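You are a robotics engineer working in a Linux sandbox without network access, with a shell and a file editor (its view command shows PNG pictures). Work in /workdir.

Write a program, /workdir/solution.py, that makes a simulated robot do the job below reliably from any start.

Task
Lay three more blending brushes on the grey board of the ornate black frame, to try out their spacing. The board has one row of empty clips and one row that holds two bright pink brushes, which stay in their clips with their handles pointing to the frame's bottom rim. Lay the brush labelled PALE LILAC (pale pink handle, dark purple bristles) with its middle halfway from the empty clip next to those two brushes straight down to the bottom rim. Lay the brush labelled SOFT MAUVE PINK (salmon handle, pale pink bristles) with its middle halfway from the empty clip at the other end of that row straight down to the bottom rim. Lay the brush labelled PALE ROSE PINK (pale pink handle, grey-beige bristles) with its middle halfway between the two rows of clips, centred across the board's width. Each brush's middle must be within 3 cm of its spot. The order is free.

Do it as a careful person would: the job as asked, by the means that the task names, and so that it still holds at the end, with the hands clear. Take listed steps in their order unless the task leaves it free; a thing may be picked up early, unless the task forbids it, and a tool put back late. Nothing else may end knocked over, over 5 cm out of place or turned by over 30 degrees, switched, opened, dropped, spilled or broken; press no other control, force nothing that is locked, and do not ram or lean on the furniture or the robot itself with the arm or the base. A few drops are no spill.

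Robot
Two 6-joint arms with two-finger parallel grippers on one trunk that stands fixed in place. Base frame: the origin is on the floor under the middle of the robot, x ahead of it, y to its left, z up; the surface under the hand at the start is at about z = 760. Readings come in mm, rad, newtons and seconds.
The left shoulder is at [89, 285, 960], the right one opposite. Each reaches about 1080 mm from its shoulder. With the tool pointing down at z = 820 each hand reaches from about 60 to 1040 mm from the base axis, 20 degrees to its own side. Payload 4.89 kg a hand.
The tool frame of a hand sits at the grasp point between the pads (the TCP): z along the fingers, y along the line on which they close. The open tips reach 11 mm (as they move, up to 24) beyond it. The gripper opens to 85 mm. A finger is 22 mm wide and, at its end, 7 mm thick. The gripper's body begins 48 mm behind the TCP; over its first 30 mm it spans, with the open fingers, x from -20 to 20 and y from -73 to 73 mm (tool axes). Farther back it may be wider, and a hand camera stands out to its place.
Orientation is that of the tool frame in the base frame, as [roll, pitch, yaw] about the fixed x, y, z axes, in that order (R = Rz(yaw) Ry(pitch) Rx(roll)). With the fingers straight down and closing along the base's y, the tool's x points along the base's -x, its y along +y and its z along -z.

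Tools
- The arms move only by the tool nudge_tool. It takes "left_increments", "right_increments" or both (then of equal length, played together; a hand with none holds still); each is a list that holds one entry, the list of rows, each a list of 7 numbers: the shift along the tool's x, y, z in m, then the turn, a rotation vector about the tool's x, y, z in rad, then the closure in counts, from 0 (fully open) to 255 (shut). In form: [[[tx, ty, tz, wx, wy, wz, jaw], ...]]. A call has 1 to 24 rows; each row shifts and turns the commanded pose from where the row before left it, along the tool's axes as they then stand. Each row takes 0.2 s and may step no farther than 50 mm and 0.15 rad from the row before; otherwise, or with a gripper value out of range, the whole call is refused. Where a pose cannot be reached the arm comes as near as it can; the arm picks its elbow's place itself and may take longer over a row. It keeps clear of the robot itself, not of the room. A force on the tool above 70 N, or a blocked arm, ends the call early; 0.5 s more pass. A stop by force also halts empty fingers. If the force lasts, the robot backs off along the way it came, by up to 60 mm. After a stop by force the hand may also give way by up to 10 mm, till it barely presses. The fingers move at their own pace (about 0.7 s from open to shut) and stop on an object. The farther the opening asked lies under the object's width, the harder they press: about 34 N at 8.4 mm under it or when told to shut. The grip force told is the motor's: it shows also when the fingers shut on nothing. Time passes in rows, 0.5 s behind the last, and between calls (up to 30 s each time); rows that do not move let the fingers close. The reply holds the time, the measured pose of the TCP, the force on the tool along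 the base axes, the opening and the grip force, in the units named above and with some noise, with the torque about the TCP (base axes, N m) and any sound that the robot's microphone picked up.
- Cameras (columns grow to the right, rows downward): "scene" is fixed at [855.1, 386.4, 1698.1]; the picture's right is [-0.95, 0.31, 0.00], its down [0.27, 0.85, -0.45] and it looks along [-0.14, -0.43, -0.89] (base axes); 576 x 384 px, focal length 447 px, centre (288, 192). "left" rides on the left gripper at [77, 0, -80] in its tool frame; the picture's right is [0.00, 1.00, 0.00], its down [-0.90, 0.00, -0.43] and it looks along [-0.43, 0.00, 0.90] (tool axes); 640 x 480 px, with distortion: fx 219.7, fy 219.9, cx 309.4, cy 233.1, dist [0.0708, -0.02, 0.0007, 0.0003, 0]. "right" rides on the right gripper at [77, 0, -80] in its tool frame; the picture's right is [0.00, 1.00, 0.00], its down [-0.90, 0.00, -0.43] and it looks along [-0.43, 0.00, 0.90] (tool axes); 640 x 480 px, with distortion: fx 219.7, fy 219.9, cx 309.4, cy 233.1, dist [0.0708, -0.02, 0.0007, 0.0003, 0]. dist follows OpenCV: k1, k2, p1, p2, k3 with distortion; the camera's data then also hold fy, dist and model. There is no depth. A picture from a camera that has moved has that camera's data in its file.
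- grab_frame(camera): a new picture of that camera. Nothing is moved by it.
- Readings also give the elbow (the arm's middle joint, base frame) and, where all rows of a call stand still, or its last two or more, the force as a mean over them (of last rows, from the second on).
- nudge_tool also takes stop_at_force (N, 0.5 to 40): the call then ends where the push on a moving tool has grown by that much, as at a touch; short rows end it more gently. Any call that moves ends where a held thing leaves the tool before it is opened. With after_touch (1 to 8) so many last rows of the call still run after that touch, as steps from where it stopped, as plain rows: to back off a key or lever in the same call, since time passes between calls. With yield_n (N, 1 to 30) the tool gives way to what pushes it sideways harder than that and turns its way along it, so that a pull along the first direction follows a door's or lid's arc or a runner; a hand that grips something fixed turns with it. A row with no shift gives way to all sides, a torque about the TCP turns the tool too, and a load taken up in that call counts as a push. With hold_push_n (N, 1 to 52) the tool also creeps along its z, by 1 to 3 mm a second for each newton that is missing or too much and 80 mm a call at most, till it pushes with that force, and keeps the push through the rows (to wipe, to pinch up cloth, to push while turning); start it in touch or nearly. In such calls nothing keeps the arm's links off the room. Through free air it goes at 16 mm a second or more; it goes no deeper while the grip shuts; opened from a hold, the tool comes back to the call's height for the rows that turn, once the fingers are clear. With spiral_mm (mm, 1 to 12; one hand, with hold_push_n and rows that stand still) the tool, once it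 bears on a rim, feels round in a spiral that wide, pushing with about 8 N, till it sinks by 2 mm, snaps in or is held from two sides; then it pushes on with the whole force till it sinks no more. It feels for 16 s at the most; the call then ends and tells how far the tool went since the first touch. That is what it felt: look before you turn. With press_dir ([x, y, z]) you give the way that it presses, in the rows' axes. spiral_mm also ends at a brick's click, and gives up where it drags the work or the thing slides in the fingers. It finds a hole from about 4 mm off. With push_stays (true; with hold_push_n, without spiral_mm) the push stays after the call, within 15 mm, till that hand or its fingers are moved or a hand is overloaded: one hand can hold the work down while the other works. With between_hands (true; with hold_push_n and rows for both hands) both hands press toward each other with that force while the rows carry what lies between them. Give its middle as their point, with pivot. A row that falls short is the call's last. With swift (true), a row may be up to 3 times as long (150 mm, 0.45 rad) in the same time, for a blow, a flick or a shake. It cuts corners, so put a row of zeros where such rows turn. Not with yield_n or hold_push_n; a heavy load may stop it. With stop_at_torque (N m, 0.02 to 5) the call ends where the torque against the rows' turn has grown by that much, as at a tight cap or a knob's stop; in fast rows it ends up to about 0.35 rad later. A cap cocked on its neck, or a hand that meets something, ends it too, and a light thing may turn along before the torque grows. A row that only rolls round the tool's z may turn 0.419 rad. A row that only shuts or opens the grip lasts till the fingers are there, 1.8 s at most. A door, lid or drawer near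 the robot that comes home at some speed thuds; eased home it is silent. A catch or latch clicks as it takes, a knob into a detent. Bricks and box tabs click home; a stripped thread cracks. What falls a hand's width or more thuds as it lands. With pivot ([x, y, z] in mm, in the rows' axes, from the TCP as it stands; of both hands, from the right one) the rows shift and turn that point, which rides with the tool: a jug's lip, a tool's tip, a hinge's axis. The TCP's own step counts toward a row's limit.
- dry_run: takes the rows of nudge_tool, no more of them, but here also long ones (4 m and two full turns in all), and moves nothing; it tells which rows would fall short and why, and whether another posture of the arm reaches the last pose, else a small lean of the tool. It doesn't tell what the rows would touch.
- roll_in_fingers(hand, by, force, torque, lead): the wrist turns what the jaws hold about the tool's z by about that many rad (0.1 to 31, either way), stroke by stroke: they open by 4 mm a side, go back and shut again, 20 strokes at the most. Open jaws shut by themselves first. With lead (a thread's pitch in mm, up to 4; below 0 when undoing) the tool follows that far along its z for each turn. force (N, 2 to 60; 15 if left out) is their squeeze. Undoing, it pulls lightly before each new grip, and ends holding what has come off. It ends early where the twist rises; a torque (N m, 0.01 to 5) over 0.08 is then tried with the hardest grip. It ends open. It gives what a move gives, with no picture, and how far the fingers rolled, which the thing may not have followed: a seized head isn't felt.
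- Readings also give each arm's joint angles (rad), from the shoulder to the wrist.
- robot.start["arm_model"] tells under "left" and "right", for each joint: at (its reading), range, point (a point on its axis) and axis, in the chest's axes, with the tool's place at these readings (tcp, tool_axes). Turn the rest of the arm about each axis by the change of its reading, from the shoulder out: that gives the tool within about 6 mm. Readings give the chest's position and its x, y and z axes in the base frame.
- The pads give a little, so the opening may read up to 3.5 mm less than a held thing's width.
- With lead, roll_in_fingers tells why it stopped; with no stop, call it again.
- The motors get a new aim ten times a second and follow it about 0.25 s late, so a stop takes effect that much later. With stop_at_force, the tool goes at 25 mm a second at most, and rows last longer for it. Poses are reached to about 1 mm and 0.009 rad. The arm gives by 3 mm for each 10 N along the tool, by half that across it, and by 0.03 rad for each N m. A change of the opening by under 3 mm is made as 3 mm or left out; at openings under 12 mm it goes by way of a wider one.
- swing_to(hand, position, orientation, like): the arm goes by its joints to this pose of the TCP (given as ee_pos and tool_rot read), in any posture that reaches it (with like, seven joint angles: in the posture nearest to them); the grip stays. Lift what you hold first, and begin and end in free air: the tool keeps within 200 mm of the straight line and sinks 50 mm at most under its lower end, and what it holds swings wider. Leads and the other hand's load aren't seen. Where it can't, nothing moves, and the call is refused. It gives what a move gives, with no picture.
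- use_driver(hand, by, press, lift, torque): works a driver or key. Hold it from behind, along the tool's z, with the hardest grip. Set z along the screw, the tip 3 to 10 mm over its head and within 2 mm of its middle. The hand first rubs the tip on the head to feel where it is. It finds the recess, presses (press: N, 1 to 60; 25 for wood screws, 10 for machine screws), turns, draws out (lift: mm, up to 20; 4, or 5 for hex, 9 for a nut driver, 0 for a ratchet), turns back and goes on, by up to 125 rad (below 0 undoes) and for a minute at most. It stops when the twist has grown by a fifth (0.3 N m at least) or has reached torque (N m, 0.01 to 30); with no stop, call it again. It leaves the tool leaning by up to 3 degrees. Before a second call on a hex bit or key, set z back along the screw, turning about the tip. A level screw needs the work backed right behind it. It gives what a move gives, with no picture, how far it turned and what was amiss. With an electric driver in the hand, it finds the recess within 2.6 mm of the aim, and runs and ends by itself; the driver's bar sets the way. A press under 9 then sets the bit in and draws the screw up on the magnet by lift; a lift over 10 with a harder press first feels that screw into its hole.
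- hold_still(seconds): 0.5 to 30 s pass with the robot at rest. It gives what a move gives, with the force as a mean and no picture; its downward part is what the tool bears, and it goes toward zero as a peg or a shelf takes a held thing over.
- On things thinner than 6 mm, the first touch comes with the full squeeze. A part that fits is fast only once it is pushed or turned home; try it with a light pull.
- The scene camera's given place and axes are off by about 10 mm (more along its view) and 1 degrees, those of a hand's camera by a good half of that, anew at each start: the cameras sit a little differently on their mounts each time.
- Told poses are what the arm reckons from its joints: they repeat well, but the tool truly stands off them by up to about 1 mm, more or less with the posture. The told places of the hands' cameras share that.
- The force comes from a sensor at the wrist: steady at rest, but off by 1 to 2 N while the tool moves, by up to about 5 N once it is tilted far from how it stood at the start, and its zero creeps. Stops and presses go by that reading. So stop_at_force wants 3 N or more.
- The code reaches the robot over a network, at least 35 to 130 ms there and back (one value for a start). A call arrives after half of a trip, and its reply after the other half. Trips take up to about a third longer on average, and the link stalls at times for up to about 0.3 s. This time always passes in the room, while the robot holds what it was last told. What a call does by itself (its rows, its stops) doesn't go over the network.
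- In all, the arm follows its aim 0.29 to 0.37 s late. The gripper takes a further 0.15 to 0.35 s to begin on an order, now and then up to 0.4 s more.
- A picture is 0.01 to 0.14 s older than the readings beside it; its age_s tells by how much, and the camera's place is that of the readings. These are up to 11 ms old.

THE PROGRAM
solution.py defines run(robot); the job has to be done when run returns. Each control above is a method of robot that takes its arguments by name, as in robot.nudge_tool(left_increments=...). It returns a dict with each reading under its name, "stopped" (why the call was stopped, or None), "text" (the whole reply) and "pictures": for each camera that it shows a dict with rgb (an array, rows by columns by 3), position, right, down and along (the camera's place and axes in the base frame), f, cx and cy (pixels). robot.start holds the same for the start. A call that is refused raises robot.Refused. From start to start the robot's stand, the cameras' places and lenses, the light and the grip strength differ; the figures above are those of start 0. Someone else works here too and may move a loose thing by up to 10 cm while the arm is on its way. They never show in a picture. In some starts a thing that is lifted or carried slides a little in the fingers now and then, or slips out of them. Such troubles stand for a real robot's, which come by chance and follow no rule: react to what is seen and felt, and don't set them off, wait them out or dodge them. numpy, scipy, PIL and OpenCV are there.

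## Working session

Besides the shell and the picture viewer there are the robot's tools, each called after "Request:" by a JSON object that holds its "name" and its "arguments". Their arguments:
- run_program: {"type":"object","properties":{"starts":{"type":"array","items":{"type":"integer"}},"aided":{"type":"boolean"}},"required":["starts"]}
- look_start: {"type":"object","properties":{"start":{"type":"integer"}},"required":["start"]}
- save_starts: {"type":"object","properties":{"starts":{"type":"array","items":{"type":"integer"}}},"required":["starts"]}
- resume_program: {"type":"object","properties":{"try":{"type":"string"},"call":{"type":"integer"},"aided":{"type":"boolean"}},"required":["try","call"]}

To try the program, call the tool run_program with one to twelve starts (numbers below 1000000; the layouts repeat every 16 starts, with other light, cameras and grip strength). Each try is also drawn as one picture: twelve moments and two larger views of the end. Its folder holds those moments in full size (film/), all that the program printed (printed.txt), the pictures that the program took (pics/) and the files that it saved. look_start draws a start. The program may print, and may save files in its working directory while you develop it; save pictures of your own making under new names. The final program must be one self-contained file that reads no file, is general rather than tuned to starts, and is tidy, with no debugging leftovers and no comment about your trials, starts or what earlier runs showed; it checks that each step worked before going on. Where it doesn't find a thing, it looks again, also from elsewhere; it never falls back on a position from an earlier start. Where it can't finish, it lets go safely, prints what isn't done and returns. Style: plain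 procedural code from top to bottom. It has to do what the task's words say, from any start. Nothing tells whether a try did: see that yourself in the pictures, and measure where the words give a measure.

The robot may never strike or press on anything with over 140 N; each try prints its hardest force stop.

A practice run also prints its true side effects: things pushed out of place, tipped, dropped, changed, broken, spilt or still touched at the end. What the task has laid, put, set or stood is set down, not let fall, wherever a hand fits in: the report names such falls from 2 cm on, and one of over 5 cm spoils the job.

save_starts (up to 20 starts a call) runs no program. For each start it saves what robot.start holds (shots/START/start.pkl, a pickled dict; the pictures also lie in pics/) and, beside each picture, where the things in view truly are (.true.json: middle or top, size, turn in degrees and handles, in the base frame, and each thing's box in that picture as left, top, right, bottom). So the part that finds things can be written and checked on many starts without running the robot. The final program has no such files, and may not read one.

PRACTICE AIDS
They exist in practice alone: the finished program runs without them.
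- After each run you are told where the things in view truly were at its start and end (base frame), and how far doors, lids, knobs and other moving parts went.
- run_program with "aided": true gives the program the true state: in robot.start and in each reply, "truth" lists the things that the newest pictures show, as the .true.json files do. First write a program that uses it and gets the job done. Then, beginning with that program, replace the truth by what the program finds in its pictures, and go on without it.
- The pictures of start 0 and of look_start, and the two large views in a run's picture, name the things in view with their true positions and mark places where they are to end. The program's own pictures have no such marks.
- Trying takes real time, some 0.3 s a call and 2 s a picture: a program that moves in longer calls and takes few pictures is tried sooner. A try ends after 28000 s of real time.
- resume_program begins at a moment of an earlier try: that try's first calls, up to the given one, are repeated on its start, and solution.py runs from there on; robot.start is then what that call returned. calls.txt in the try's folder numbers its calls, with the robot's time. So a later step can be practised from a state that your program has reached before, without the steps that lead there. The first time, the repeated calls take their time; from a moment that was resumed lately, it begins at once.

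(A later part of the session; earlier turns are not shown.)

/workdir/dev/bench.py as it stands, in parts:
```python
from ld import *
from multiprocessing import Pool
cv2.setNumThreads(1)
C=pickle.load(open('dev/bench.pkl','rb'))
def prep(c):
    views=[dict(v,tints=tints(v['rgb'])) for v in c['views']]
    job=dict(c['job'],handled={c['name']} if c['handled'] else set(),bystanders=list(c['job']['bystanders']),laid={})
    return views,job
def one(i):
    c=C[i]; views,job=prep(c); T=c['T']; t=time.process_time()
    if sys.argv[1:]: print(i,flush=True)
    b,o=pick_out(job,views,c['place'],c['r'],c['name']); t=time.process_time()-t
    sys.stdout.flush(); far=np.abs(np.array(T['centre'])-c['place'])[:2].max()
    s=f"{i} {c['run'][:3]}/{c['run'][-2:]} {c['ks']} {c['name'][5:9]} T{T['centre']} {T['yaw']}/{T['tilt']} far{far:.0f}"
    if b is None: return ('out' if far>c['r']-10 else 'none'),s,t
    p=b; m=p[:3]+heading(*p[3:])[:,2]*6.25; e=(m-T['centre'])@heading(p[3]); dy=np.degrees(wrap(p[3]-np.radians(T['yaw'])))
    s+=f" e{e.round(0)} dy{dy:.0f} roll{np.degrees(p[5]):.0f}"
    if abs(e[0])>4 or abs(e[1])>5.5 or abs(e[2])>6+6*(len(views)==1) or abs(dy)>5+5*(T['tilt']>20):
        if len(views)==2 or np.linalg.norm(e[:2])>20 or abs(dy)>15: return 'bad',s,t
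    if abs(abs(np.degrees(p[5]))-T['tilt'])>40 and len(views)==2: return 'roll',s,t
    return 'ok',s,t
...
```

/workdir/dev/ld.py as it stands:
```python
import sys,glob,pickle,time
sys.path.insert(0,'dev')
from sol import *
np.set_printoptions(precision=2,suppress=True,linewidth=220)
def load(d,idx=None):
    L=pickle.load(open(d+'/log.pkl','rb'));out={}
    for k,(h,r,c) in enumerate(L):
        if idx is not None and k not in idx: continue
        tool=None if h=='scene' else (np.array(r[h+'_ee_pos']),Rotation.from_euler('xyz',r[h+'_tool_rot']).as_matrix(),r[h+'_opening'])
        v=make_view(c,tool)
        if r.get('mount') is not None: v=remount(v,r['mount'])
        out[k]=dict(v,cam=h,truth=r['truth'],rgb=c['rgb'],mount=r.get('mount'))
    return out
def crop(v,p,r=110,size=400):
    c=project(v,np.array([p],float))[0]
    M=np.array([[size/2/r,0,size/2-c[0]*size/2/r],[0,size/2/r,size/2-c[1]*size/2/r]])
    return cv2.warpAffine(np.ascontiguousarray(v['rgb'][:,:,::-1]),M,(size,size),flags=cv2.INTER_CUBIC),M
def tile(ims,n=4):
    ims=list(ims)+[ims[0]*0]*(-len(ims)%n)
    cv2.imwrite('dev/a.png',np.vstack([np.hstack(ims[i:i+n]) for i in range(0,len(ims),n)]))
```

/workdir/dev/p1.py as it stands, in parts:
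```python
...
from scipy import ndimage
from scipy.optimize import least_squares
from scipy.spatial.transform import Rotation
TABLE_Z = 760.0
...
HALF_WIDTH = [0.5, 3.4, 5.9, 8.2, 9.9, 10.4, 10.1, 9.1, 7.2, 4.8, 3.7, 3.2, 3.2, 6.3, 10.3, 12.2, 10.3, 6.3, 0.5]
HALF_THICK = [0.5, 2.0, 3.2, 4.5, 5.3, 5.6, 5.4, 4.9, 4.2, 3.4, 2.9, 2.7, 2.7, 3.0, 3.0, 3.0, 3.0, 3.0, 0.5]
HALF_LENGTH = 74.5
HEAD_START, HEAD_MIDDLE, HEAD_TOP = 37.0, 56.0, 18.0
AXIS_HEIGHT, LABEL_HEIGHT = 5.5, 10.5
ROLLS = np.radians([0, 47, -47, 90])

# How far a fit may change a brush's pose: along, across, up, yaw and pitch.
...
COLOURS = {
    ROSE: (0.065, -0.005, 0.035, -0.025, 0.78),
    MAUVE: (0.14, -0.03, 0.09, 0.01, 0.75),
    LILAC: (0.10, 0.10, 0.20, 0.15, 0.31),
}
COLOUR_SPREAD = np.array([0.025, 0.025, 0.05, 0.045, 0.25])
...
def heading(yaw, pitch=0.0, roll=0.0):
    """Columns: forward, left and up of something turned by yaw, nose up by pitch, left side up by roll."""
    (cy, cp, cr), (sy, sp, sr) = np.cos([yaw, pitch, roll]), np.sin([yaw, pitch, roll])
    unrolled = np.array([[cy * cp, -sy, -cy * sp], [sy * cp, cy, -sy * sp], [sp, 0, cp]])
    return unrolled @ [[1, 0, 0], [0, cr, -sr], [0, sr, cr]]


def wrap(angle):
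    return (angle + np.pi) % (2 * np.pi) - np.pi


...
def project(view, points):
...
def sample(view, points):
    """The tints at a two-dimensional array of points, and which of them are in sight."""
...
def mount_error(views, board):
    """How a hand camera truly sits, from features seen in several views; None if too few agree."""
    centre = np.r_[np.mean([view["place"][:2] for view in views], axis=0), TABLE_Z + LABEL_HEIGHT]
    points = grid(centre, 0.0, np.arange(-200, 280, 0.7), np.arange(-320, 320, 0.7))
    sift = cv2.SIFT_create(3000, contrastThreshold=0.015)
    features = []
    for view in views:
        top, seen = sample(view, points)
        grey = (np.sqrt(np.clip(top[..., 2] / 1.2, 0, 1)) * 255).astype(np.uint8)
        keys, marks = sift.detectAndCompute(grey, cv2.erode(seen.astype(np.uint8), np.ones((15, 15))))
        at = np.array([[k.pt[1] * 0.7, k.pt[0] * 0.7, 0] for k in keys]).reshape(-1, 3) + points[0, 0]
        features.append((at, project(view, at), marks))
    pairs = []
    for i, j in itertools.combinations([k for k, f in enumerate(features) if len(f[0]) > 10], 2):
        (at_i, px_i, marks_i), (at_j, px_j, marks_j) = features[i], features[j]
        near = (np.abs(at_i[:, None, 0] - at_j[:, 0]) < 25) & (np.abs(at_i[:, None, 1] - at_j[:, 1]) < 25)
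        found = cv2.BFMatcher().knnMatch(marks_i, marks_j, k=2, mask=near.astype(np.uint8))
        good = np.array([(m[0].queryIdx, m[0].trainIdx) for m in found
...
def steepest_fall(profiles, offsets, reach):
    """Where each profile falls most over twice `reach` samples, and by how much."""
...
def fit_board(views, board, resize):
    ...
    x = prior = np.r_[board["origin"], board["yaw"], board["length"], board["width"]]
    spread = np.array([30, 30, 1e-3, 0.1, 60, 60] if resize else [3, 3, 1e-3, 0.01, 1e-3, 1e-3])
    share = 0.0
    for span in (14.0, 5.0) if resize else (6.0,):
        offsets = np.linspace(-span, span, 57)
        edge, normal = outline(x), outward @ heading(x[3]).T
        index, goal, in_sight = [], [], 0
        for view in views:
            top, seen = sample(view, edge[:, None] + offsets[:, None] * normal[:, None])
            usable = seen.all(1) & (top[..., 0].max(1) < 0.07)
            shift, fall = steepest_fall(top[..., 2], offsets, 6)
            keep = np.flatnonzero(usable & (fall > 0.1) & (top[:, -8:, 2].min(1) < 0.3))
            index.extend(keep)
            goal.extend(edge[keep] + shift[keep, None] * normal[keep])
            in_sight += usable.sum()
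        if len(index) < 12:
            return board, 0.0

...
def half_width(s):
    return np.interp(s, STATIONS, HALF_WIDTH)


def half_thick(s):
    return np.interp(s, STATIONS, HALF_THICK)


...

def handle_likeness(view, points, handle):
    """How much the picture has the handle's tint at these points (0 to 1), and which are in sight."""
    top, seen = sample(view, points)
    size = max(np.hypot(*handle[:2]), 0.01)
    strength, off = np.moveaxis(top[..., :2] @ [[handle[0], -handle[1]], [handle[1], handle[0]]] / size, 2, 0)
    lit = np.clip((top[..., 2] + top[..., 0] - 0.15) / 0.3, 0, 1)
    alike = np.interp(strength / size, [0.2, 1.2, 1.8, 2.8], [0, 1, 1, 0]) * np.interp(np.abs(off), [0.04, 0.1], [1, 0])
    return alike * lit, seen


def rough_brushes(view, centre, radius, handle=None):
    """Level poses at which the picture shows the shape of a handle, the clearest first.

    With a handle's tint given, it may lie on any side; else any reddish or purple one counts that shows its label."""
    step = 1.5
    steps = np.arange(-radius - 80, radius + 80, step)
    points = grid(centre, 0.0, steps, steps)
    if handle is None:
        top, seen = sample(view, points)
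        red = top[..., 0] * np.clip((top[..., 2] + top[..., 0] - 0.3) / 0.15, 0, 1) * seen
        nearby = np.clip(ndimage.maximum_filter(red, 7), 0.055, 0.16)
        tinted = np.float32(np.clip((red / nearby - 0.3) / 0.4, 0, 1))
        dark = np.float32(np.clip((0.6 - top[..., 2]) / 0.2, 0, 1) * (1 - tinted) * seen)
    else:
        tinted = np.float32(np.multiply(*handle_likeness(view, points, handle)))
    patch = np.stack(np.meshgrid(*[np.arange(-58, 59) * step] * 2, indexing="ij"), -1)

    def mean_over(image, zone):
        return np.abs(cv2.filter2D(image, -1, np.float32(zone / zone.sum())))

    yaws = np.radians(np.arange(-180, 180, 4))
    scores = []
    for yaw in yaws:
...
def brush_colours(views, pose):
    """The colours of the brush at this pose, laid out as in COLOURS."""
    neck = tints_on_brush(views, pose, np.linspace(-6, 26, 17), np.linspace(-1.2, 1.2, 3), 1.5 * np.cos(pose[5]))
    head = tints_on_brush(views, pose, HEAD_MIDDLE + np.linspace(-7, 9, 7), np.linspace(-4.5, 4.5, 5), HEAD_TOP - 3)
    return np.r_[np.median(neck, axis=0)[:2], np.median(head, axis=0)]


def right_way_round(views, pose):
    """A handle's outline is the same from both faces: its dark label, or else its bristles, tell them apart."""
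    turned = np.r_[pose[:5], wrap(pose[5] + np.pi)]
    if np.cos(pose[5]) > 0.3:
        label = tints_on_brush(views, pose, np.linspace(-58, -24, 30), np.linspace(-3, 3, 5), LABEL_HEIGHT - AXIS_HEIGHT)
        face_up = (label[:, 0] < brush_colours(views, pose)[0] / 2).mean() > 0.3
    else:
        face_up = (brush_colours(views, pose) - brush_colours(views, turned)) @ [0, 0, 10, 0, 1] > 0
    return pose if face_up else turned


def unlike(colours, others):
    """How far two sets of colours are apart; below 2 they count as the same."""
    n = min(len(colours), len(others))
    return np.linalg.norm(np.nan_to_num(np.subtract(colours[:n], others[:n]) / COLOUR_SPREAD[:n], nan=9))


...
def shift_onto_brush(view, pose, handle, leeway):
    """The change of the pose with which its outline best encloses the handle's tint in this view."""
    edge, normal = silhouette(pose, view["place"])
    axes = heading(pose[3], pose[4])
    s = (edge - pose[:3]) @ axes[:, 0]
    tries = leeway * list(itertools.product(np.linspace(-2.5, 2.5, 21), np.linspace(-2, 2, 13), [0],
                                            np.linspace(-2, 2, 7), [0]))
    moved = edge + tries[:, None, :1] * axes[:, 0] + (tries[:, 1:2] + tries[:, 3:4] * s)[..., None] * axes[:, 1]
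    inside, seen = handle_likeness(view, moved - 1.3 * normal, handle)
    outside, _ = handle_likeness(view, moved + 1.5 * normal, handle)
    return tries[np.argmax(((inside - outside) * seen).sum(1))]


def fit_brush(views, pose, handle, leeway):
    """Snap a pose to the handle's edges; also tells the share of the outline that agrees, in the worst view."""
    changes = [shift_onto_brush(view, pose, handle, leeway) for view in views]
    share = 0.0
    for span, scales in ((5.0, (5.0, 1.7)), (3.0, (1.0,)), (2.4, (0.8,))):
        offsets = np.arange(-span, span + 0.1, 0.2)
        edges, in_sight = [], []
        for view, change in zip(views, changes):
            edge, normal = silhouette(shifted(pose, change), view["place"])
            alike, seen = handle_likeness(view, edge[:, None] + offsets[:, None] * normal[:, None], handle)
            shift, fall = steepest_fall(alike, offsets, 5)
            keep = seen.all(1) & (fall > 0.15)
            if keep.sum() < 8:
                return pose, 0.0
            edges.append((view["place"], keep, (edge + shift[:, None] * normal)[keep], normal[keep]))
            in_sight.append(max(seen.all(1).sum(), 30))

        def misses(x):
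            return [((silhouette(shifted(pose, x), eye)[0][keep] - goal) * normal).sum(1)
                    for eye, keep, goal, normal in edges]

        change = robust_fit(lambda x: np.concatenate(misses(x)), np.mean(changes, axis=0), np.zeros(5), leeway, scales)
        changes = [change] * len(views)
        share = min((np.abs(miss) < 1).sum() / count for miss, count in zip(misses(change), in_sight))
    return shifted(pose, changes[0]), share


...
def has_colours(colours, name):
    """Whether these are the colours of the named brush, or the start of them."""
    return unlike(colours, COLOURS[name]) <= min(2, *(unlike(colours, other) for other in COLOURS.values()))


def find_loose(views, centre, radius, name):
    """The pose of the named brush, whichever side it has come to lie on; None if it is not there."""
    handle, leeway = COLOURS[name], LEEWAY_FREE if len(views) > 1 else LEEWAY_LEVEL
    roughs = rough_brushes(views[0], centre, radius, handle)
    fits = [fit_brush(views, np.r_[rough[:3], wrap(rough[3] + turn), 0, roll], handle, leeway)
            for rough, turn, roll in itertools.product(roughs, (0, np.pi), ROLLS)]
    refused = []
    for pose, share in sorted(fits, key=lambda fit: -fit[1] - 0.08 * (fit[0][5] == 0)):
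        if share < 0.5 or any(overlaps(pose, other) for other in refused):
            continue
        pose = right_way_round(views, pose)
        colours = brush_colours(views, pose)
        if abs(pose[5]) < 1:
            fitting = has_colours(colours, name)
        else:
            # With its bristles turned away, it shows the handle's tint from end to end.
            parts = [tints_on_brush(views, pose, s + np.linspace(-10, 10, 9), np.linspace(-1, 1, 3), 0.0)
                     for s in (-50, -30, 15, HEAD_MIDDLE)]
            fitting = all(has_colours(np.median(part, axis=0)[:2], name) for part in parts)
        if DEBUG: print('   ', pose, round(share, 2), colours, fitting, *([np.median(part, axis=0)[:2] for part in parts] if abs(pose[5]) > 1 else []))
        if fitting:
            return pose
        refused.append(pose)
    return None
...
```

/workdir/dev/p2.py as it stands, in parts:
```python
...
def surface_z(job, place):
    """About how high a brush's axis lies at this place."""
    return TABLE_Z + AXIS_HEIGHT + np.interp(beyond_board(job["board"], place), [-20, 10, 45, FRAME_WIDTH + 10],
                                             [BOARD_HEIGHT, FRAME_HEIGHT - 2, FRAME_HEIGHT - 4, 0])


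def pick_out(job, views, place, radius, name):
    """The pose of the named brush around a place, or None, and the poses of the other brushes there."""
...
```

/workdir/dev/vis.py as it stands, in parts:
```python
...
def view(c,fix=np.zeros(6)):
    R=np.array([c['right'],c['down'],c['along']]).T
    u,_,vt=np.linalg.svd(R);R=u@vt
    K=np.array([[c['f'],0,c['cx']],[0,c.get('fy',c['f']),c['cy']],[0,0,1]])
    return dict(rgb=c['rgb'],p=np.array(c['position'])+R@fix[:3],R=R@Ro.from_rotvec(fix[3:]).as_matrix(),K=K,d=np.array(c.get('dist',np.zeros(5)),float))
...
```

```bash
cd /workdir && sed -i 's/        if share < 0.5 or any(overlaps/        if DEBUG and share > 0.4: print("      .", pose, round(share, 2))\n&/' dev/p1.py && cat dev/p1.py dev/p2.py > dev/sol.py; export OMP_NUM_THREADS=1 OPENBLAS_NUM_THREADS=1; time python3 dev/bench.py 1 3 7 17 25 35 61 62 84 92 | cut -c1-190
```

```text
1
      . [843.11  96.93 786.24   1.84   0.13   0.  ] 0.51
    [843.11  96.93 786.24   1.84   0.13   0.  ] 0.51 [ 0.07 -0.01 -0.    0.    0.98] True
3
      . [904.91 -47.74 774.49   2.6    0.09   1.57] 0.65
    [904.91 -47.74 774.49   2.6    0.09   1.57] 0.65 [ 0.07 -0.03 -0.01  0.01  0.89] False [ 0.06 -0.01] [ 0.07 -0.02] [ 0.07 -0.03] [-0.    0.01]
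      . [909.51 -51.67 773.93   2.56   0.14  -0.82] 0.64
      . [899.54 -44.52 776.35   2.56   0.01   0.82] 0.62
      . [904.48 -48.89 775.71   2.53   0.06   0.  ] 0.53
      . [904.73 -48.27 774.24   2.56   0.09  -0.82] 0.61
      . [897.56 -42.17 775.24   2.61  -0.     1.57] 0.6
      . [ 833.31 -124.86  778.66    0.17    0.09    0.82] 0.57
    [ 833.31 -124.86  778.66    0.17    0.09   -2.32] 0.57 [0.04 0.01 0.06 0.05 0.63] False [0.17 0.06] [0.15 0.05] [0.03 0.01] [ 0.01 -0.04]
      . [ 835.33 -127.25  777.      0.08   -0.11    0.  ] 0.42
      . [ 836.86 -123.73  780.64    0.04   -0.13    1.57] 0.45
      . [874.96 -25.07 768.64   2.59  -0.01   0.82] 0.44
      . [902.65 -46.66 776.59  -0.53  -0.04   1.57] 0.42
      . [ 829.22 -125.62  780.19    0.09   -0.16   -0.82] 0.42
7
      . [820.23 -80.14 775.12   0.31  -0.04   0.82] 0.87
    [820.23 -80.14 775.12   0.31  -0.04  -2.32] 0.87 [0.12 0.08 0.07 0.08 0.55] False [-0.    0.03] [0.   0.05] [0.12 0.09] [0.2  0.15]
      . [818.69 -79.54 773.98   0.29  -0.01   0.  ] 0.75
      . [819.03 -80.38 775.23   0.3    0.04  -0.82] 0.78
      . [820.8  -80.39 774.52   0.36   0.06   1.57] 0.62
      . [819.83 -80.82 778.03  -2.7   -0.07   1.57] 0.6
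      . [875.52 -65.89 759.25   0.25  -0.18   1.57] 0.57
      . [876.76 -66.37 762.41   0.23  -0.11   1.57] 0.52
      . [820.9  -78.29 768.04  -2.75  -0.24   0.82] 0.45
      . [ 798.86 -142.32  764.13    3.09   -0.08    0.82] 0.44
      . [871.68 -55.65 779.16   0.37  -0.02   0.82] 0.42
17
      . [877.64 269.75 764.84   0.14   0.01   0.  ] 0.9
    [877.64 269.75 764.84   0.14   0.01   0.  ] 0.9 [ 0.14 -0.03  0.1   0.01  0.75] False
      . [896.18 271.55 729.56   0.09   0.03   1.57] 0.77
      . [878.36 270.88 766.72   0.11   0.01  -0.82] 0.65
      . [737.69 247.71 765.85   2.92   0.03   1.57] 0.62
    [737.69 247.71 765.85   2.92   0.03   1.57] 0.62 [ 0.07 -0.02 -0.    0.    0.95] False [ 0.07 -0.01] [ 0.07 -0.02] [ 0.08 -0.02] [-0.  0.]
      . [739.44 246.48 765.32   2.88   0.09  -0.82] 0.6
      . [739.09 246.08 766.38   2.85   0.02   0.  ] 0.51
      . [736.19 247.6  767.14   2.88  -0.03   0.82] 0.56
      . [828.22 259.34 779.12  -2.98  -0.03   0.  ] 0.45
      . [736.16 246.92 767.19  -0.23  -0.04   1.57] 0.52
      . [838.64 257.54 763.07  -2.93  -0.09   0.82] 0.51
      . [836.48 258.85 770.09  -2.92  -0.02  -0.82] 0.47
      . [888.49 272.75 760.37  -3.21  -0.02   1.57] 0.47
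      . [736.14 246.26 765.63  -0.17   0.02   0.82] 0.45
      . [824.18 254.43 766.29   0.17   0.06  -0.82] 0.44
      . [891.39 271.78 764.41  -3.15   0.05   0.82] 0.43
      . [736.45 246.17 768.63  -0.17  -0.18  -0.82] 0.42
      . [883.79 270.96 762.74   0.05   0.17   0.82] 0.42
25
      . [ 845.33 -115.59  784.16    0.43   -0.08    1.57] 0.66
    [ 845.33 -115.59  784.16    0.43   -0.08   -1.57] 0.66 [0.06 0.03 0.15 0.12 0.42] False [0.1  0.06] [0.08 0.05] [0.06 0.03] [0.09 0.06]
      . [ 841.33 -112.85  773.86   -2.58   -0.06    0.  ] 0.55
      . [ 814.83 -131.77  785.89   -2.72    0.35    1.57] 0.62
      . [856.98 -90.25 764.35  -2.96   0.2    0.  ] 0.47
      . [ 825.67 -122.6   787.76    0.36   -0.13    0.  ] 0.42
      . [ 826.71 -123.23  789.84    0.4    -0.2     0.82] 0.48
      . [ 844.36 -112.46  772.42   -2.6    -0.04    0.82] 0.45
      . [873.71 -81.3  779.03   0.29   0.11  -0.82] 0.45
      . [ 825.91 -124.6   785.74    0.39   -0.18   -0.82] 0.45
      . [833.94 -96.92 778.49  -3.12  -0.02   0.82] 0.44
      . [837.46 -98.1  780.79  -3.15   0.     1.57] 0.42
35
      . [826.21 219.73 765.44   0.14  -0.03   0.  ] 0.92
    [826.21 219.73 765.44   0.14  -0.03   0.  ] 0.92 [ 0.15 -0.03  0.1   0.01  0.72] False
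      . [855.32 200.07 767.71   0.09   0.1   -0.82] 0.99
    [855.32 200.07 767.71   0.09   0.1    2.32] 0.99 [ 0.07 -0.01  0.02 -0.02  0.63] True [ 0.07 -0.02] [ 0.07 -0.02] [ 0.07 -0.01] [ 0.07 -0.02]
61
      . [757.32 -77.76 773.3    0.05  -0.07   1.57] 0.7
    [757.32 -77.76 773.3    0.05  -0.07  -1.57] 0.7 [0.11 0.1  0.37 0.16 0.41] False [nan nan] [0.11 0.1 ] [0.11 0.09] [0.12 0.08]
      . [757.36 -77.2  774.68   0.02  -0.11   0.82] 0.68
      . [829.73 -72.45 772.74   0.07  -0.09   0.  ] 0.55
      . [776.49 -76.5  774.04  -3.04  -0.16   1.57] 0.62
      . [839.32 -81.27 771.72  -0.12  -0.26   0.  ] 0.52
      . [759.71 -79.12 783.22  -3.12   0.4    0.  ] 0.51
      . [853.24 -82.8  768.58  -0.06  -0.08   0.82] 0.51
    [853.24 -82.8  768.58  -0.06  -0.08  -2.32] 0.51 [0.11 0.1  0.02 0.   0.39] False [0.09 0.1 ] [0.1  0.08] [0.11 0.11] [ 0.   -0.02]
      . [847.35 -82.57 768.63  -0.07  -0.14  -0.82] 0.49
      . [757.99 -76.64 787.61  -0.02  -0.02   0.  ] 0.41
      . [813.29 -53.8  784.13   2.96   0.15   0.  ] 0.4
      . [757.15 -78.53 772.21  -3.18   0.11  -0.82] 0.47
      . [851.86 -82.44 766.49  -0.14  -0.28   1.57] 0.45
      . [829.33 -74.13 768.59   0.14   0.09  -0.82] 0.45
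      . [756.51 -78.5  784.05   0.05   0.16  -0.82] 0.45
      . [845.78 -69.86 787.64  -3.    -0.18   0.82] 0.44
      . [754.8  -78.42 774.29  -3.18   0.3    0.82] 0.43
62
      . [819.14 -76.22 784.54  -3.1    0.29   0.  ] 0.65
    [819.14 -76.22 784.54  -3.1    0.29  -3.14] 0.65 [0.12 0.08 0.11 0.08 0.86] True [0.07 0.1 ] [0.08 0.08] [0.13 0.08] [0.11 0.08]
84
      . [808.03 -78.67 781.7    0.39  -0.02   0.  ] 0.78
    [808.03 -78.67 781.7    0.39  -0.02   0.  ] 0.78 [0.07 0.05 0.17 0.1  0.33] False
      . [808.02 -78.6  781.75   0.4   -0.01   0.  ] 0.74
      . [808.5  -79.43 783.44  -2.57  -0.01   0.  ] 0.52
      . [807.96 -80.11 783.27  -2.55   0.03  -0.82] 0.55
      . [792.32 -86.16 758.15  -2.8   -0.     0.82] 0.53
      . [810.67 -78.81 781.78  -2.56  -0.01   0.82] 0.52
      . [819.79 -74.63 778.68  -2.61   0.21   1.57] 0.49
      . [791.48 -87.8  756.03  -2.82  -0.08  -0.82] 0.49
      . [788.92 -87.26 760.53  -2.81  -0.1    1.57] 0.49
      . [850.83 -68.88 785.24   0.36  -0.12   0.  ] 0.4
      . [813.79 -79.54 779.67   0.41  -0.05   1.57] 0.48
      . [789.82 -91.92 779.71   0.47   0.03   0.82] 0.48
      . [788.7  -91.24 782.59   0.43  -0.06   1.57] 0.45
      . [804.46 -83.21 773.74   0.42   0.08  -0.82] 0.43
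      . [854.99 -66.4  781.74   0.34  -0.11   0.82] 0.43
      . [804.64 -83.22 773.76   0.42   0.08  -0.82] 0.42
92
      . [824.99 -30.69 777.2    0.27  -0.02   0.  ] 0.62
    [824.99 -30.69 777.2    0.27  -0.02   0.  ] 0.62 [0.07 0.02 0.17 0.1  0.33] False
      . [824.94 -30.81 777.2    0.27  -0.03   0.  ] 0.61
      . [825.86 -31.23 778.43  -2.67   0.01  -0.82] 0.61
      . [805.4  -40.96 777.43   0.34  -0.09   1.57] 0.6
      . [830.51 -32.   777.87   0.3   -0.     1.57] 0.6
      . [828.9  -30.95 782.05   0.29  -0.01   0.82] 0.56
      . [818.03 -35.8  782.05  -2.74  -0.24   0.  ] 0.43
      . [825.21 -31.36 773.59   0.29   0.04  -0.82] 0.49
      . [846.18 -24.05 770.58  -2.74   0.26   1.57] 0.47
      . [810.2  -34.25 753.59  -2.93  -0.05   0.82] 0.47
      . [807.68 -35.02 755.23  -2.94  -0.16   1.57] 0.47
      . [854.24 -22.3  767.58  -2.77   0.33   0.82] 0.44
      . [871.94 -24.92 780.35   0.29   0.01  -0.82] 0.44
      . [804.67 -36.53 751.01  -2.9   -0.29  -0.82] 0.43
      . [822.1  -33.39 773.76   0.28   0.13  -0.82] 0.4
      . [878.01 -23.09 779.95   0.25   0.09   1.57] 0.4
bad 1 007/14 [14, 13] ROSE T[857.0, 69.0, 788.0] -74.0/6 far17 e[30.  6.  4.] dy179 roll0
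none 3 007/14 [21, 20] ROSE T[929.0, -58.0, 781.0] -35.0/0 far91
none 7 007/18 [42, 41] LILA T[819.0, -79.0, 781.0] 17.0/0 far5
none 17 008/13 [20, 19] ROSE T[770.0, 242.0, 772.0] -16.0/0 far14
none 25 008/13 [62, 61] LILA T[840.0, -111.0, 784.0] 24.0/83 far21
bad 35 008/15 [16, 15] ROSE T[855.0, 205.0, 768.0] 5.0/133 far18 e[  0. -10.  -5.] dy0 roll133
none 61 008/16 [61, 60] LILA T[803.0, -80.0, 787.0] 4.0/94 far47
bad 62 008/16 [63, 62] LILA T[803.0, -80.0, 787.0] 4.0/94 far33 e[-14.  -3.  -8.] dy178 roll-180
none 84 008/19 [45, 44] LILA T[807.0, -75.0, 786.0] 22.0/37 far13
none 92 008/19 [76, 75] LILA T[824.0, -28.0, 782.0] 15.0/36 far2
{'none': 7, 'bad': 3} cpu 8.8
real	1m29.890s
user	1m28.410s
sys	0m0.739s
```

```bash
cd /workdir && python3 -c "import scipy,numpy;print(scipy.__version__,numpy.__version__)" && cat > dev/v3.py <<'E'
from bench import *
# strip views of brushes in their own axes
ims=[]
for i,p in ((7,[818.69,-79.54,773.98,.29,0,0]),(17,[877.64,269.75,764.84,.14,.01,0]),(25,[845.33,-115.59,784.16,.43,-.08,0]),(35,[855.32,200.07,767.71,.09,.1,0]),(92,[824.99,-30.69,777.2,.27,-.02,0])):
    c=C[i]; views,job=prep(c); p=np.array(p)
    for v in views:
        a=heading(p[3],p[4])[:,0]; n=np.cross(v['place']-p[:3],a); n/=np.linalg.norm(n)
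        pts=p[:3]+np.arange(-90,90,0.2)[None,:,None]*a+np.arange(25,-25,-0.2)[:,None,None]*n
        im=cv2.remap(np.ascontiguousarray(v['rgb'][...,::-1]),project(v,pts).astype(np.float32),None,cv2.INTER_CUBIC)
        for s in range(0,900,50): cv2.line(im,(s,0),(s,8 if s!=450 else 25),(0,255,255))
        for t in range(25,250,50): cv2.line(im,(0,t),(8 if t!=125 else 25,t),(0,255,255)); cv2.line(im,(899,t),(891 if t!=125 else 875,t),(0,255,255))
        cv2.putText(im,'%d view %.0f'%(i,np.degrees(np.arcsin(n[2]))),(30,240),0,0.6,(0,255,0),1)
        ims.append(im)
tile(ims,2)
E
python3 dev/v3.py
```

```text
1.16.1 2.3.5
```

View /workdir/dev/a.png

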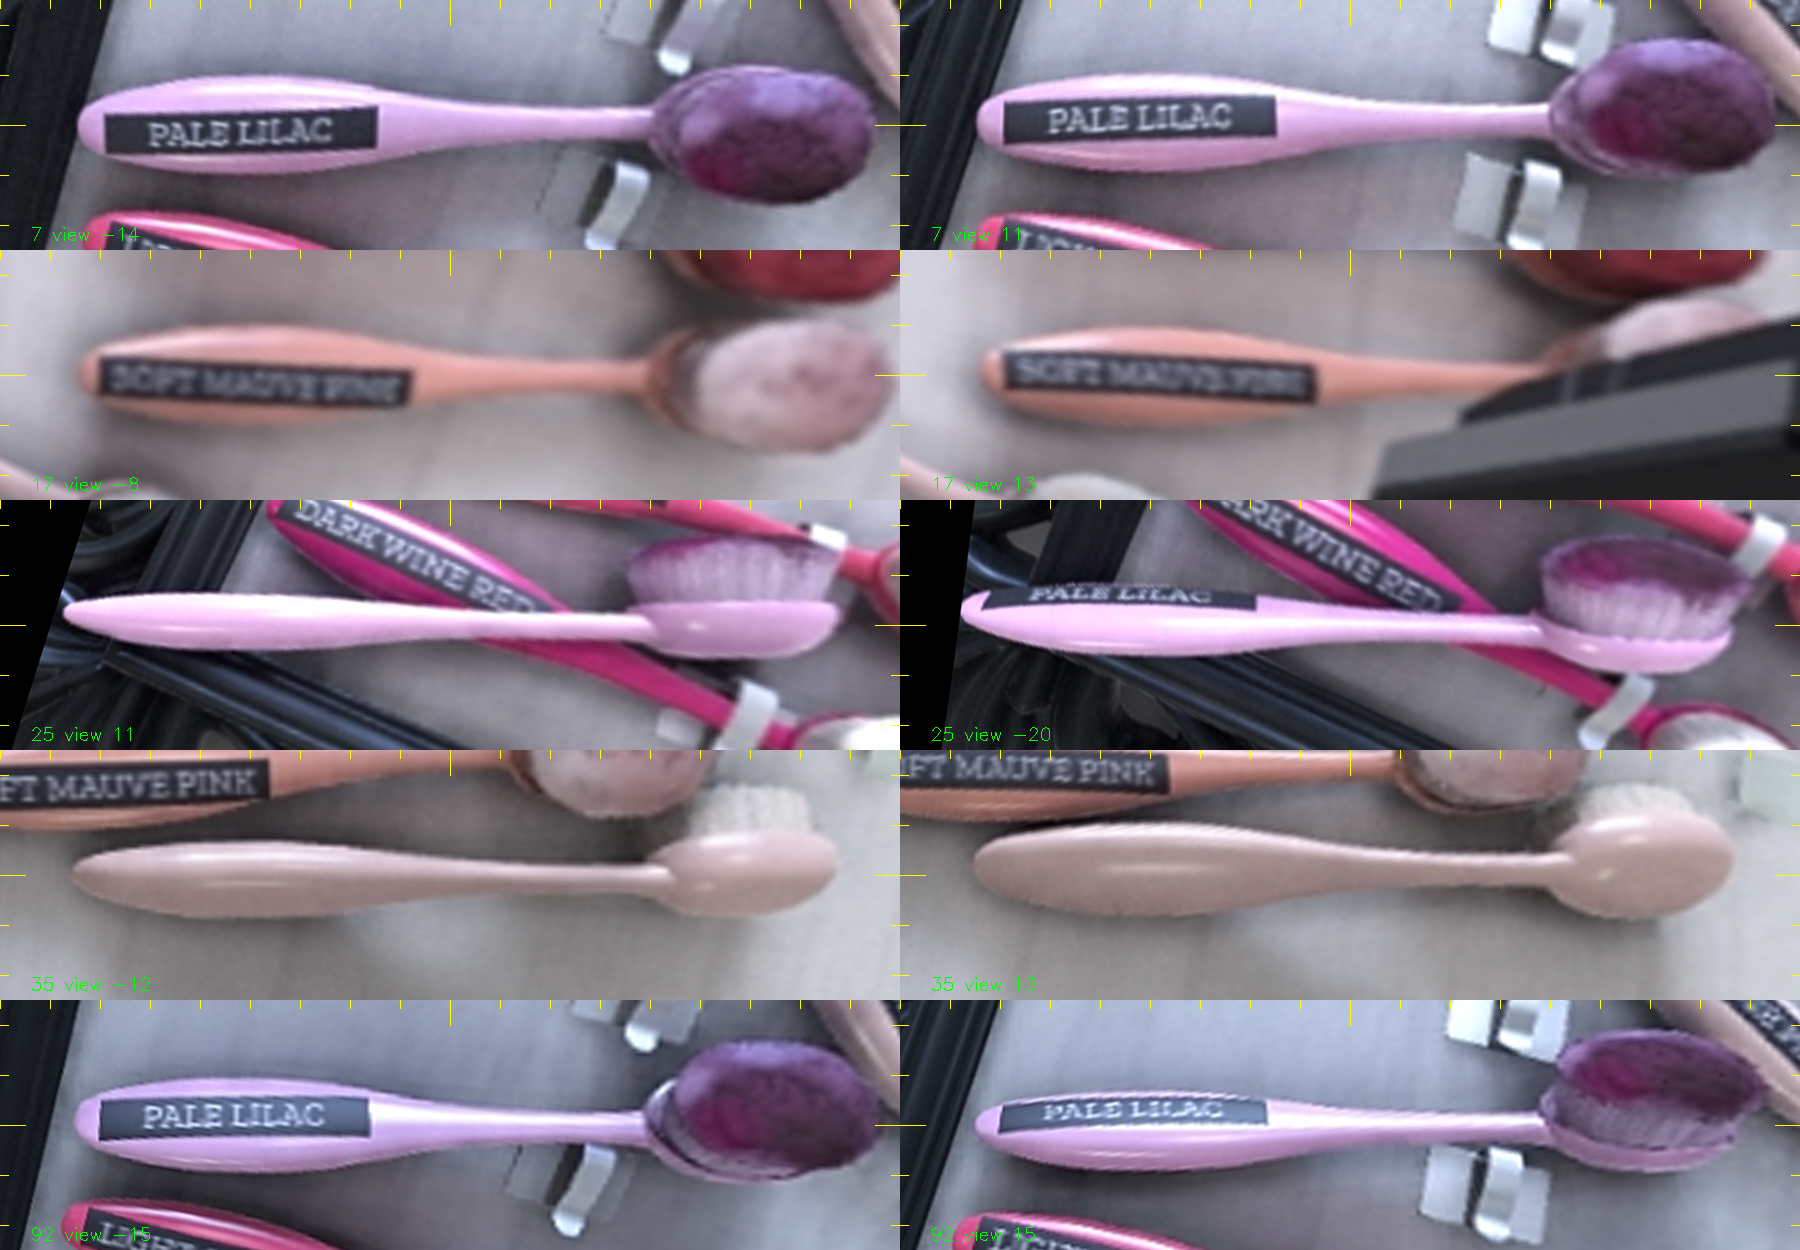

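```bash
cd /workdir && python3 - <<'E'
s=open('dev/p1.py').read()
a=s.index('def find_loose')
s=s[:a]+'''def resemblance(view, poses, name):
    """How well the view shows the named brush at each pose (up to 1): handle, label, bristles and none beside them."""
    axes = Rotation.from_euler("ZYX", poses[:, 3:] * [1, -1, 1]).as_matrix()
    eye = np.einsum("ni,nij->nj", view["place"] - poses[:, :3], axes)
    ahead, left, up = (eye / np.hypot(eye[:, 1:2], eye[:, 2:])).T[..., None]
    s, t = (each.ravel() for each in np.meshgrid(np.arange(-80.0, 84, 4), np.arange(-18, 19, 1.5)))
    across = up * axes[..., 1] - left * axes[..., 2]
    top, seen = sample(view, poses[:, None, :3] + s[:, None] * axes[:, None, :, 0] + t[:, None] * across[:, None])

    def within(offset, half, blur=1.5):
        return np.clip((half - np.abs(offset)) / blur + 0.5, 0, 1) * seen

    half = np.hypot(half_width(s) * up, half_thick(s) * left)
    body = within(t, half) * within(s, HALF_LENGTH, 4)
    label = within(t + half_thick(s) * left, LABEL_HALF[1] * up) * within(s - LABEL_MIDDLE, LABEL_HALF[0], 4)
    tuft = np.hypot((s - HEAD_MIDDLE + 12 * up * ahead) / 18, (t + 11 * left) / np.hypot(11 * up, 6 * left))
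    bristles = within(tuft, 1, 0.15) * (1 - body * (up < 0.5))
    handle = body * (1 - label) * (1 - bristles)
    blank = within(t, half + 4) * (1 - body) * (tuft > 1.3) + body * label

    def mean(values, zone):
        return (values * zone).sum(1) / (zone.sum(1) + 10)

    alike = handle_likeness(top, COLOURS[name])
    bristly = np.exp(-(((top - COLOURS[name][2:]) / COLOUR_SPREAD[2:]) ** 2).sum(-1) / 3)
    return 0.8 * (mean(alike, handle) - mean(alike, blank)) + 0.2 * mean(bristly - 0.4, bristles) + 0.08


def match_brush(views, rough, name):
    """The pose near a rough one, rolled and propped in any way, that resembles the named brush most; and how much."""
    eye, axes = views[0]["place"], heading(rough[3])

    def poses(x):
        along, roll, across, z = x[0], x[1], x[2:4], x[4:]
        ends = rough[:3] + (along + [[-50], [50]])[..., None] * axes[:, 0] + across[..., None] * axes[:, 1]
        ends = eye + (ends - eye) * ((z - eye[2]) / (rough[2] - eye[2]))[..., None]
        way = (ends[1] - ends[0]).T
        return np.c_[ends.mean(0), np.arctan2(way[1], way[0]), np.arctan2(way[2], np.hypot(*way[:2])), wrap(roll)]

    bounds = [(-30, 30), (-4, 4)] + [(-9, 9)] * 2 + [(TABLE_Z + 2, TABLE_Z + 38)] * 2
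    best = differential_evolution(lambda x: -np.mean([resemblance(view, poses(x), name) for view in views], axis=0),
                                  bounds, popsize=7, maxiter=30, mutation=(0.4, 0.8), seed=0, polish=False,
                                  vectorized=True, updating="deferred")
    return poses(best.x[:, None])[0], -best.fun


def find_loose(views, centre, radius, name):
    """The pose of the named brush, whichever side it has come to lie on; None if it is not there."""
    for rough in rough_brushes(views[0], centre, radius, COLOURS[name]):
        both = [match_brush(views, rough + [0, 0, 0, turn, 0, 0], name) for turn in (0, np.pi)]
        pose, score = max(both, key=lambda match: match[1])
        colours = brush_colours(views, pose)
        if DEBUG: print('  ', rough[:4], *both[0], *both[1], colours)
        if score > 0.35 and has_colours(colours if abs(pose[5]) < 1 else colours[:2], name):
            return pose
    return None
DEBUG = False
'''
a=s.index('def handle_likeness'); b=s.index('def rough_brushes')
s=s[:a]+'''def handle_likeness(top, handle):
    """How much these tints are those of the handle, from 0 to 1."""
    size = max(np.hypot(*handle[:2]), 0.01)
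    strength = (top[..., 0] * handle[0] + top[..., 1] * handle[1]) / size ** 2
    off_hue = np.abs(top[..., 1] * handle[0] - top[..., 0] * handle[1]) / size
    lit = np.clip((top[..., 2] + top[..., 0] - 0.15) / 0.3, 0, 1)
    return np.interp(strength, [0.2, 1.2, 1.8, 2.8], [0, 1, 1, 0]) * np.interp(off_hue, [0.04, 0.1], [1, 0]) * lit


'''+s[b:]
s=s.replace('''    if handle is None:
        top, seen = sample(view, points)
''','''    top, seen = sample(view, points)
    if handle is None:
''').replace("np.multiply(*handle_likeness(view, points, handle))","handle_likeness(top, handle) * seen")
s=s.replace('''    inside, seen = handle_likeness(view, moved - 1.3 * normal, handle)
    outside, _ = handle_likeness(view, moved + 1.5 * normal, handle)
    return tries[np.argmax(((inside - outside) * seen).sum(1))]''','''    (inside, seen), (outside, _) = sample(view, moved - 1.3 * normal), sample(view, moved + 1.5 * normal)
    return tries[np.argmax(((handle_likeness(inside, handle) - handle_likeness(outside, handle)) * seen).sum(1))]''')
s=s.replace('''            alike, seen = handle_likeness(view, edge[:, None] + offsets[:, None] * normal[:, None], handle)
            shift, fall = steepest_fall(alike, offsets, 5)''','''            top, seen = sample(view, edge[:, None] + offsets[:, None] * normal[:, None])
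            shift, fall = steepest_fall(handle_likeness(top, handle), offsets, 5)''')
a=s.index('def right_way_round'); b=s.index('def unlike')
s=s[:a]+s[b:]
s=s.replace("import least_squares","import differential_evolution, least_squares").replace("ROLLS = np.radians([0, 47, -47, 90])\n","LABEL_MIDDLE, LABEL_HALF = -40.0, (29.0, 4.2)\n")
s=s.replace("2.7, 2.7, 3.0, 3.0, 3.0, 3.0, 3.0, 0.5]","2.7, 2.7, 4.0, 5.0, 5.3, 5.0, 3.5, 0.5]")
open('dev/p1.py','w').write(s)
s=open('dev/bench.py').read()
s=s.replace("b,o=pick_out(job,views,c['place'],c['r'],c['name']);","b=find_loose(views,np.r_[c['place'][:2],surface_z(job,c['place'])],c['r'],c['name']) if os.environ.get('L') else pick_out(job,views,c['place'],c['r'],c['name'])[0];").replace("from multi","import os\nfrom multi")
open('dev/bench.py','w').write(s)
E
sed -i "s/\*both\[0\], \*both\[1\]/both[0][0], round(both[0][1],2), both[1][0], round(both[1][1],2)/" dev/p1.py
cat dev/p1.py dev/p2.py > dev/sol.py; export OMP_NUM_THREADS=1 OPENBLAS_NUM_THREADS=1; time L=1 python3 dev/bench.py 1 3 7 17 25 35 61 62 84 92 | cut -c1-220
```

```text
1
   [844.53  99.89 776.21   1.88] [845.87  91.46 781.64   1.9    0.2   -0.96] 0.45 [844.01  97.25 782.25  -1.22  -0.11   1.39] 0.4 [ 0.07 -0.02 -0.    0.    0.98]
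3
   [902.87 -46.23 774.5    2.58] [926.13 -60.53 772.4    2.6    0.17  -1.4 ] 0.44 [928.44 -59.3  772.34  -0.61  -0.03  -0.43] 0.55 [ 0.06 -0.02  0.02 -0.02  1.04]
7
   [818.43 -79.27 774.5    0.28] [824.81 -79.19 774.62   0.44   0.07   1.01] 0.44 [835.83 -73.69 777.42  -2.74  -0.25  -2.86] 0.32 [0.12 0.08 0.18 0.1  0.24]
17
   [892.28 272.89 765.5   -3.07] [893.84 271.5  770.22  -3.14  -0.1    1.25] 0.48 [882.47 273.08 768.89   0.06   0.06   1.64] 0.43 [ 0.13 -0.03  0.04 -0.01  0.7 ]
   [736.28 247.39 765.5    2.93] [742.64 245.33 765.98   2.87   0.08  -0.65] 0.41 [715.37 252.47 769.29  -0.25  -0.15   0.7 ] 0.46 [ 0.08 -0.02  0.02 -0.01  0.71]
25
   [ 824.69 -123.05  774.5    -2.65] [ 799.24 -137.01  789.73   -2.67   -0.04    2.27] 0.28 [ 842.36 -115.1   788.16    0.45    0.     -2.76] 0.35 [0.05 0.04 0.11 0.09 0.64]
   [838.19 -94.55 774.5   -3.07] [814.09 -97.06 783.44  -2.98   0.22   2.97] 0.16 [835.82 -99.12 780.04   0.15   0.13  -2.82] 0.23 [0.12 0.09 0.11 0.08 0.67]
   [911.69 -84.05 774.5    0.21] [920.85 -85.92 780.82   0.33  -0.12  -1.84] 0.13 [944.59 -76.9  771.04  -2.81   0.14   1.39] 0.19 [0.05 0.02 0.18 0.13 0.38]
   [887.69 -76.55 774.5    0.28] [862.11 -87.36 777.48   0.27  -0.19   3.  ] 0.17 [902.62 -73.67 780.09  -2.77  -0.09  -0.62] 0.15 [0.07 0.04 0.11 0.08 0.56]
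35
   [856.37 198.34 765.5    0.07] [854.75 199.81 770.13   0.11   0.11   2.24] 0.55 [870.7  200.98 771.03  -3.01   0.    -2.65] 0.47 [ 0.07 -0.01  0.02 -0.02  0.64]
61
   [757.4  -77.84 774.5   -3.14] [732.53 -78.23 782.52   3.11   0.11   2.82] 0.4 [742.28 -79.   773.38   0.07  -0.11   2.85] 0.36 [0.1  0.09  nan  nan  nan]
62
   [810.81 -69.82 774.5   -3.07] [810.22 -72.94 788.59  -3.08  -0.08  -1.86] 0.25 [799.58 -74.86 793.13   0.     0.05   2.92] 0.38 [0.11 0.08 0.09 0.1  0.82]
84
   [816.96 -79.75 774.5   -2.58] [823.14 -71.87 780.96  -2.58   0.01   2.88] 0.28 [811.96 -80.99 782.18   0.41  -0.01  -1.38] 0.44 [0.11 0.08 0.19 0.16 0.38]
92
   [832.29 -30.37 774.5   -2.72] [835.44 -28.19 780.37  -2.74  -0.22  -2.93] 0.29 [825.51 -31.3  776.42   0.27   0.03  -0.6 ] 0.49 [0.07 0.02 0.2  0.15 0.36]
   [799.29 -31.87 774.5   -2.93] [826.1  -34.08 775.15  -2.86  -0.19  -2.83] 0.24 [825.11 -31.29 775.69   0.28   0.02  -0.56] 0.49 [0.06 0.01 0.2  0.15 0.36]
   [878.79 -24.37 774.5    0.21] [849.68 -27.57 778.25   0.26  -0.15  -2.23] 0.3 [847.9  -26.28 776.17  -2.82  -0.05  -2.9 ] 0.26 [0.08 0.07 0.17 0.14 0.43]
   [902.79  -7.87 774.5   -0.21] [921.64 -17.75 780.09  -0.25  -0.19   2.67] 0.17 [941.35  -9.13 768.79   3.01   0.11  -1.21] 0.24 [ 0.06 -0.02  0.17  0.1   0.38]
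bad 1 007/14 [14, 13] ROSE T[857.0, 69.0, 788.0] -74.0/6 far17 e[24.  8. -3.] dy-177 roll-55
ok 3 007/14 [21, 20] ROSE T[929.0, -58.0, 781.0] -35.0/0 far91 e[ 0.  1. -3.] dy-0 roll-25
bad 7 007/18 [42, 41] LILA T[819.0, -79.0, 781.0] 17.0/0 far5 e[ 5. -8. -3.] dy8 roll58
bad 17 008/13 [20, 19] ROSE T[770.0, 242.0, 772.0] -16.0/0 far14 e[-55.  -8.   2.] dy2 roll40
none 25 008/13 [62, 61] LILA T[840.0, -111.0, 784.0] 24.0/83 far21
bad 35 008/15 [16, 15] ROSE T[855.0, 205.0, 768.0] 5.0/133 far18 e[ -0. -10.  -2.] dy1 roll128
bad 61 008/16 [61, 60] LILA T[803.0, -80.0, 787.0] 4.0/94 far47 e[ 71.  -1. -10.] dy174 roll161
roll 62 008/16 [63, 62] LILA T[803.0, -80.0, 787.0] 4.0/94 far33 e[-3.  4.  0.] dy-4 roll167
roll 84 008/19 [45, 44] LILA T[807.0, -75.0, 786.0] 22.0/37 far13 e[ 2. -1. -3.] dy2 roll-79
none 92 008/19 [76, 75] LILA T[824.0, -28.0, 782.0] 15.0/36 far2
{'roll': 2, 'bad': 5, 'none': 2, 'ok': 1} cpu 2.8
real	0m29.266s
user	0m28.654s
sys	0m0.361s
```

```bash
cd /workdir && cat > dev/v4.py <<'E'
from bench import *
for i,p in ((7,[818.69,-79.54,773.98,.29,0,0]),(17,[770,242,765.5,-.28,0,0]),(25,[843.33,-116.59,784.16,.43,-.08,0]),(35,[855.32,200.07,767.71,.09,.1,0]),(92,[824.99,-30.69,777.2,.27,-.02,0]),(84,[808.03,-78.67,781.7,.39,-.02,0])):
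    c=C[i]; views,job=prep(c); P=np.tile(p,(24,1)); P[:,5]=np.radians(np.arange(-180,180,15))
    for v in views: print(i,(100*resemblance(v,P,c['name'])).astype(int))
E
python3 dev/v4.py
```

```text
7 [31 28 23 19 16 15 15 17 19 25 32 38 43 42 35 27 19 16 16 19 24 29 33 34]
7 [28 33 34 32 28 22 17 16 21 30 39 45 43 37 30 22 13  7  8  9 12 16 21 24]
17 [30 30 29 26 21 19 20 26 38 45 46 43 35 27 20 15 16 21 23 26 29 31 31 30]
17 [39 38 40 41 39 37 34 34 38 47 54 54 48 38 29 23 19 19 25 30 32 35 38 39]
25 [22 26 26 27 29 31 31 32 35 32 23 13  5 -1  0  6 15 24 28 29 28 25 23 21]
25 [35 36 36 33 29 28 31 32 31 23 14  9 11 12 14 17 18 19 22 25 26 25 27 34]
35 [42 45 48 48 43 40 43 48 50 42 33 26 23 24 30 36 41 44 46 50 51 49 45 41]
35 [51 51 53 56 57 55 50 47 47 48 45 37 30 29 31 37 43 46 47 48 51 55 56 53]
92 [33 30 23 12  4  2  8 20 35 46 48 41 32 22  9 -2 -5 -4 -2  5 15 22 26 31]
92 [27 32 36 37 35 29 22 20 26 36 42 42 34 23 15  9  6  8  9 11 14 19 24 25]
84 [ 32  26  15   3  -2  -2   5  19  33  45  47  40  32  20   4  -7 -10  -9  -4   4  15  23  29  34]
84 [26 33 36 36 31 23 17 17 25 35 43 39 30 20 13  8  6  7  8 10 14 20 24 24]
```

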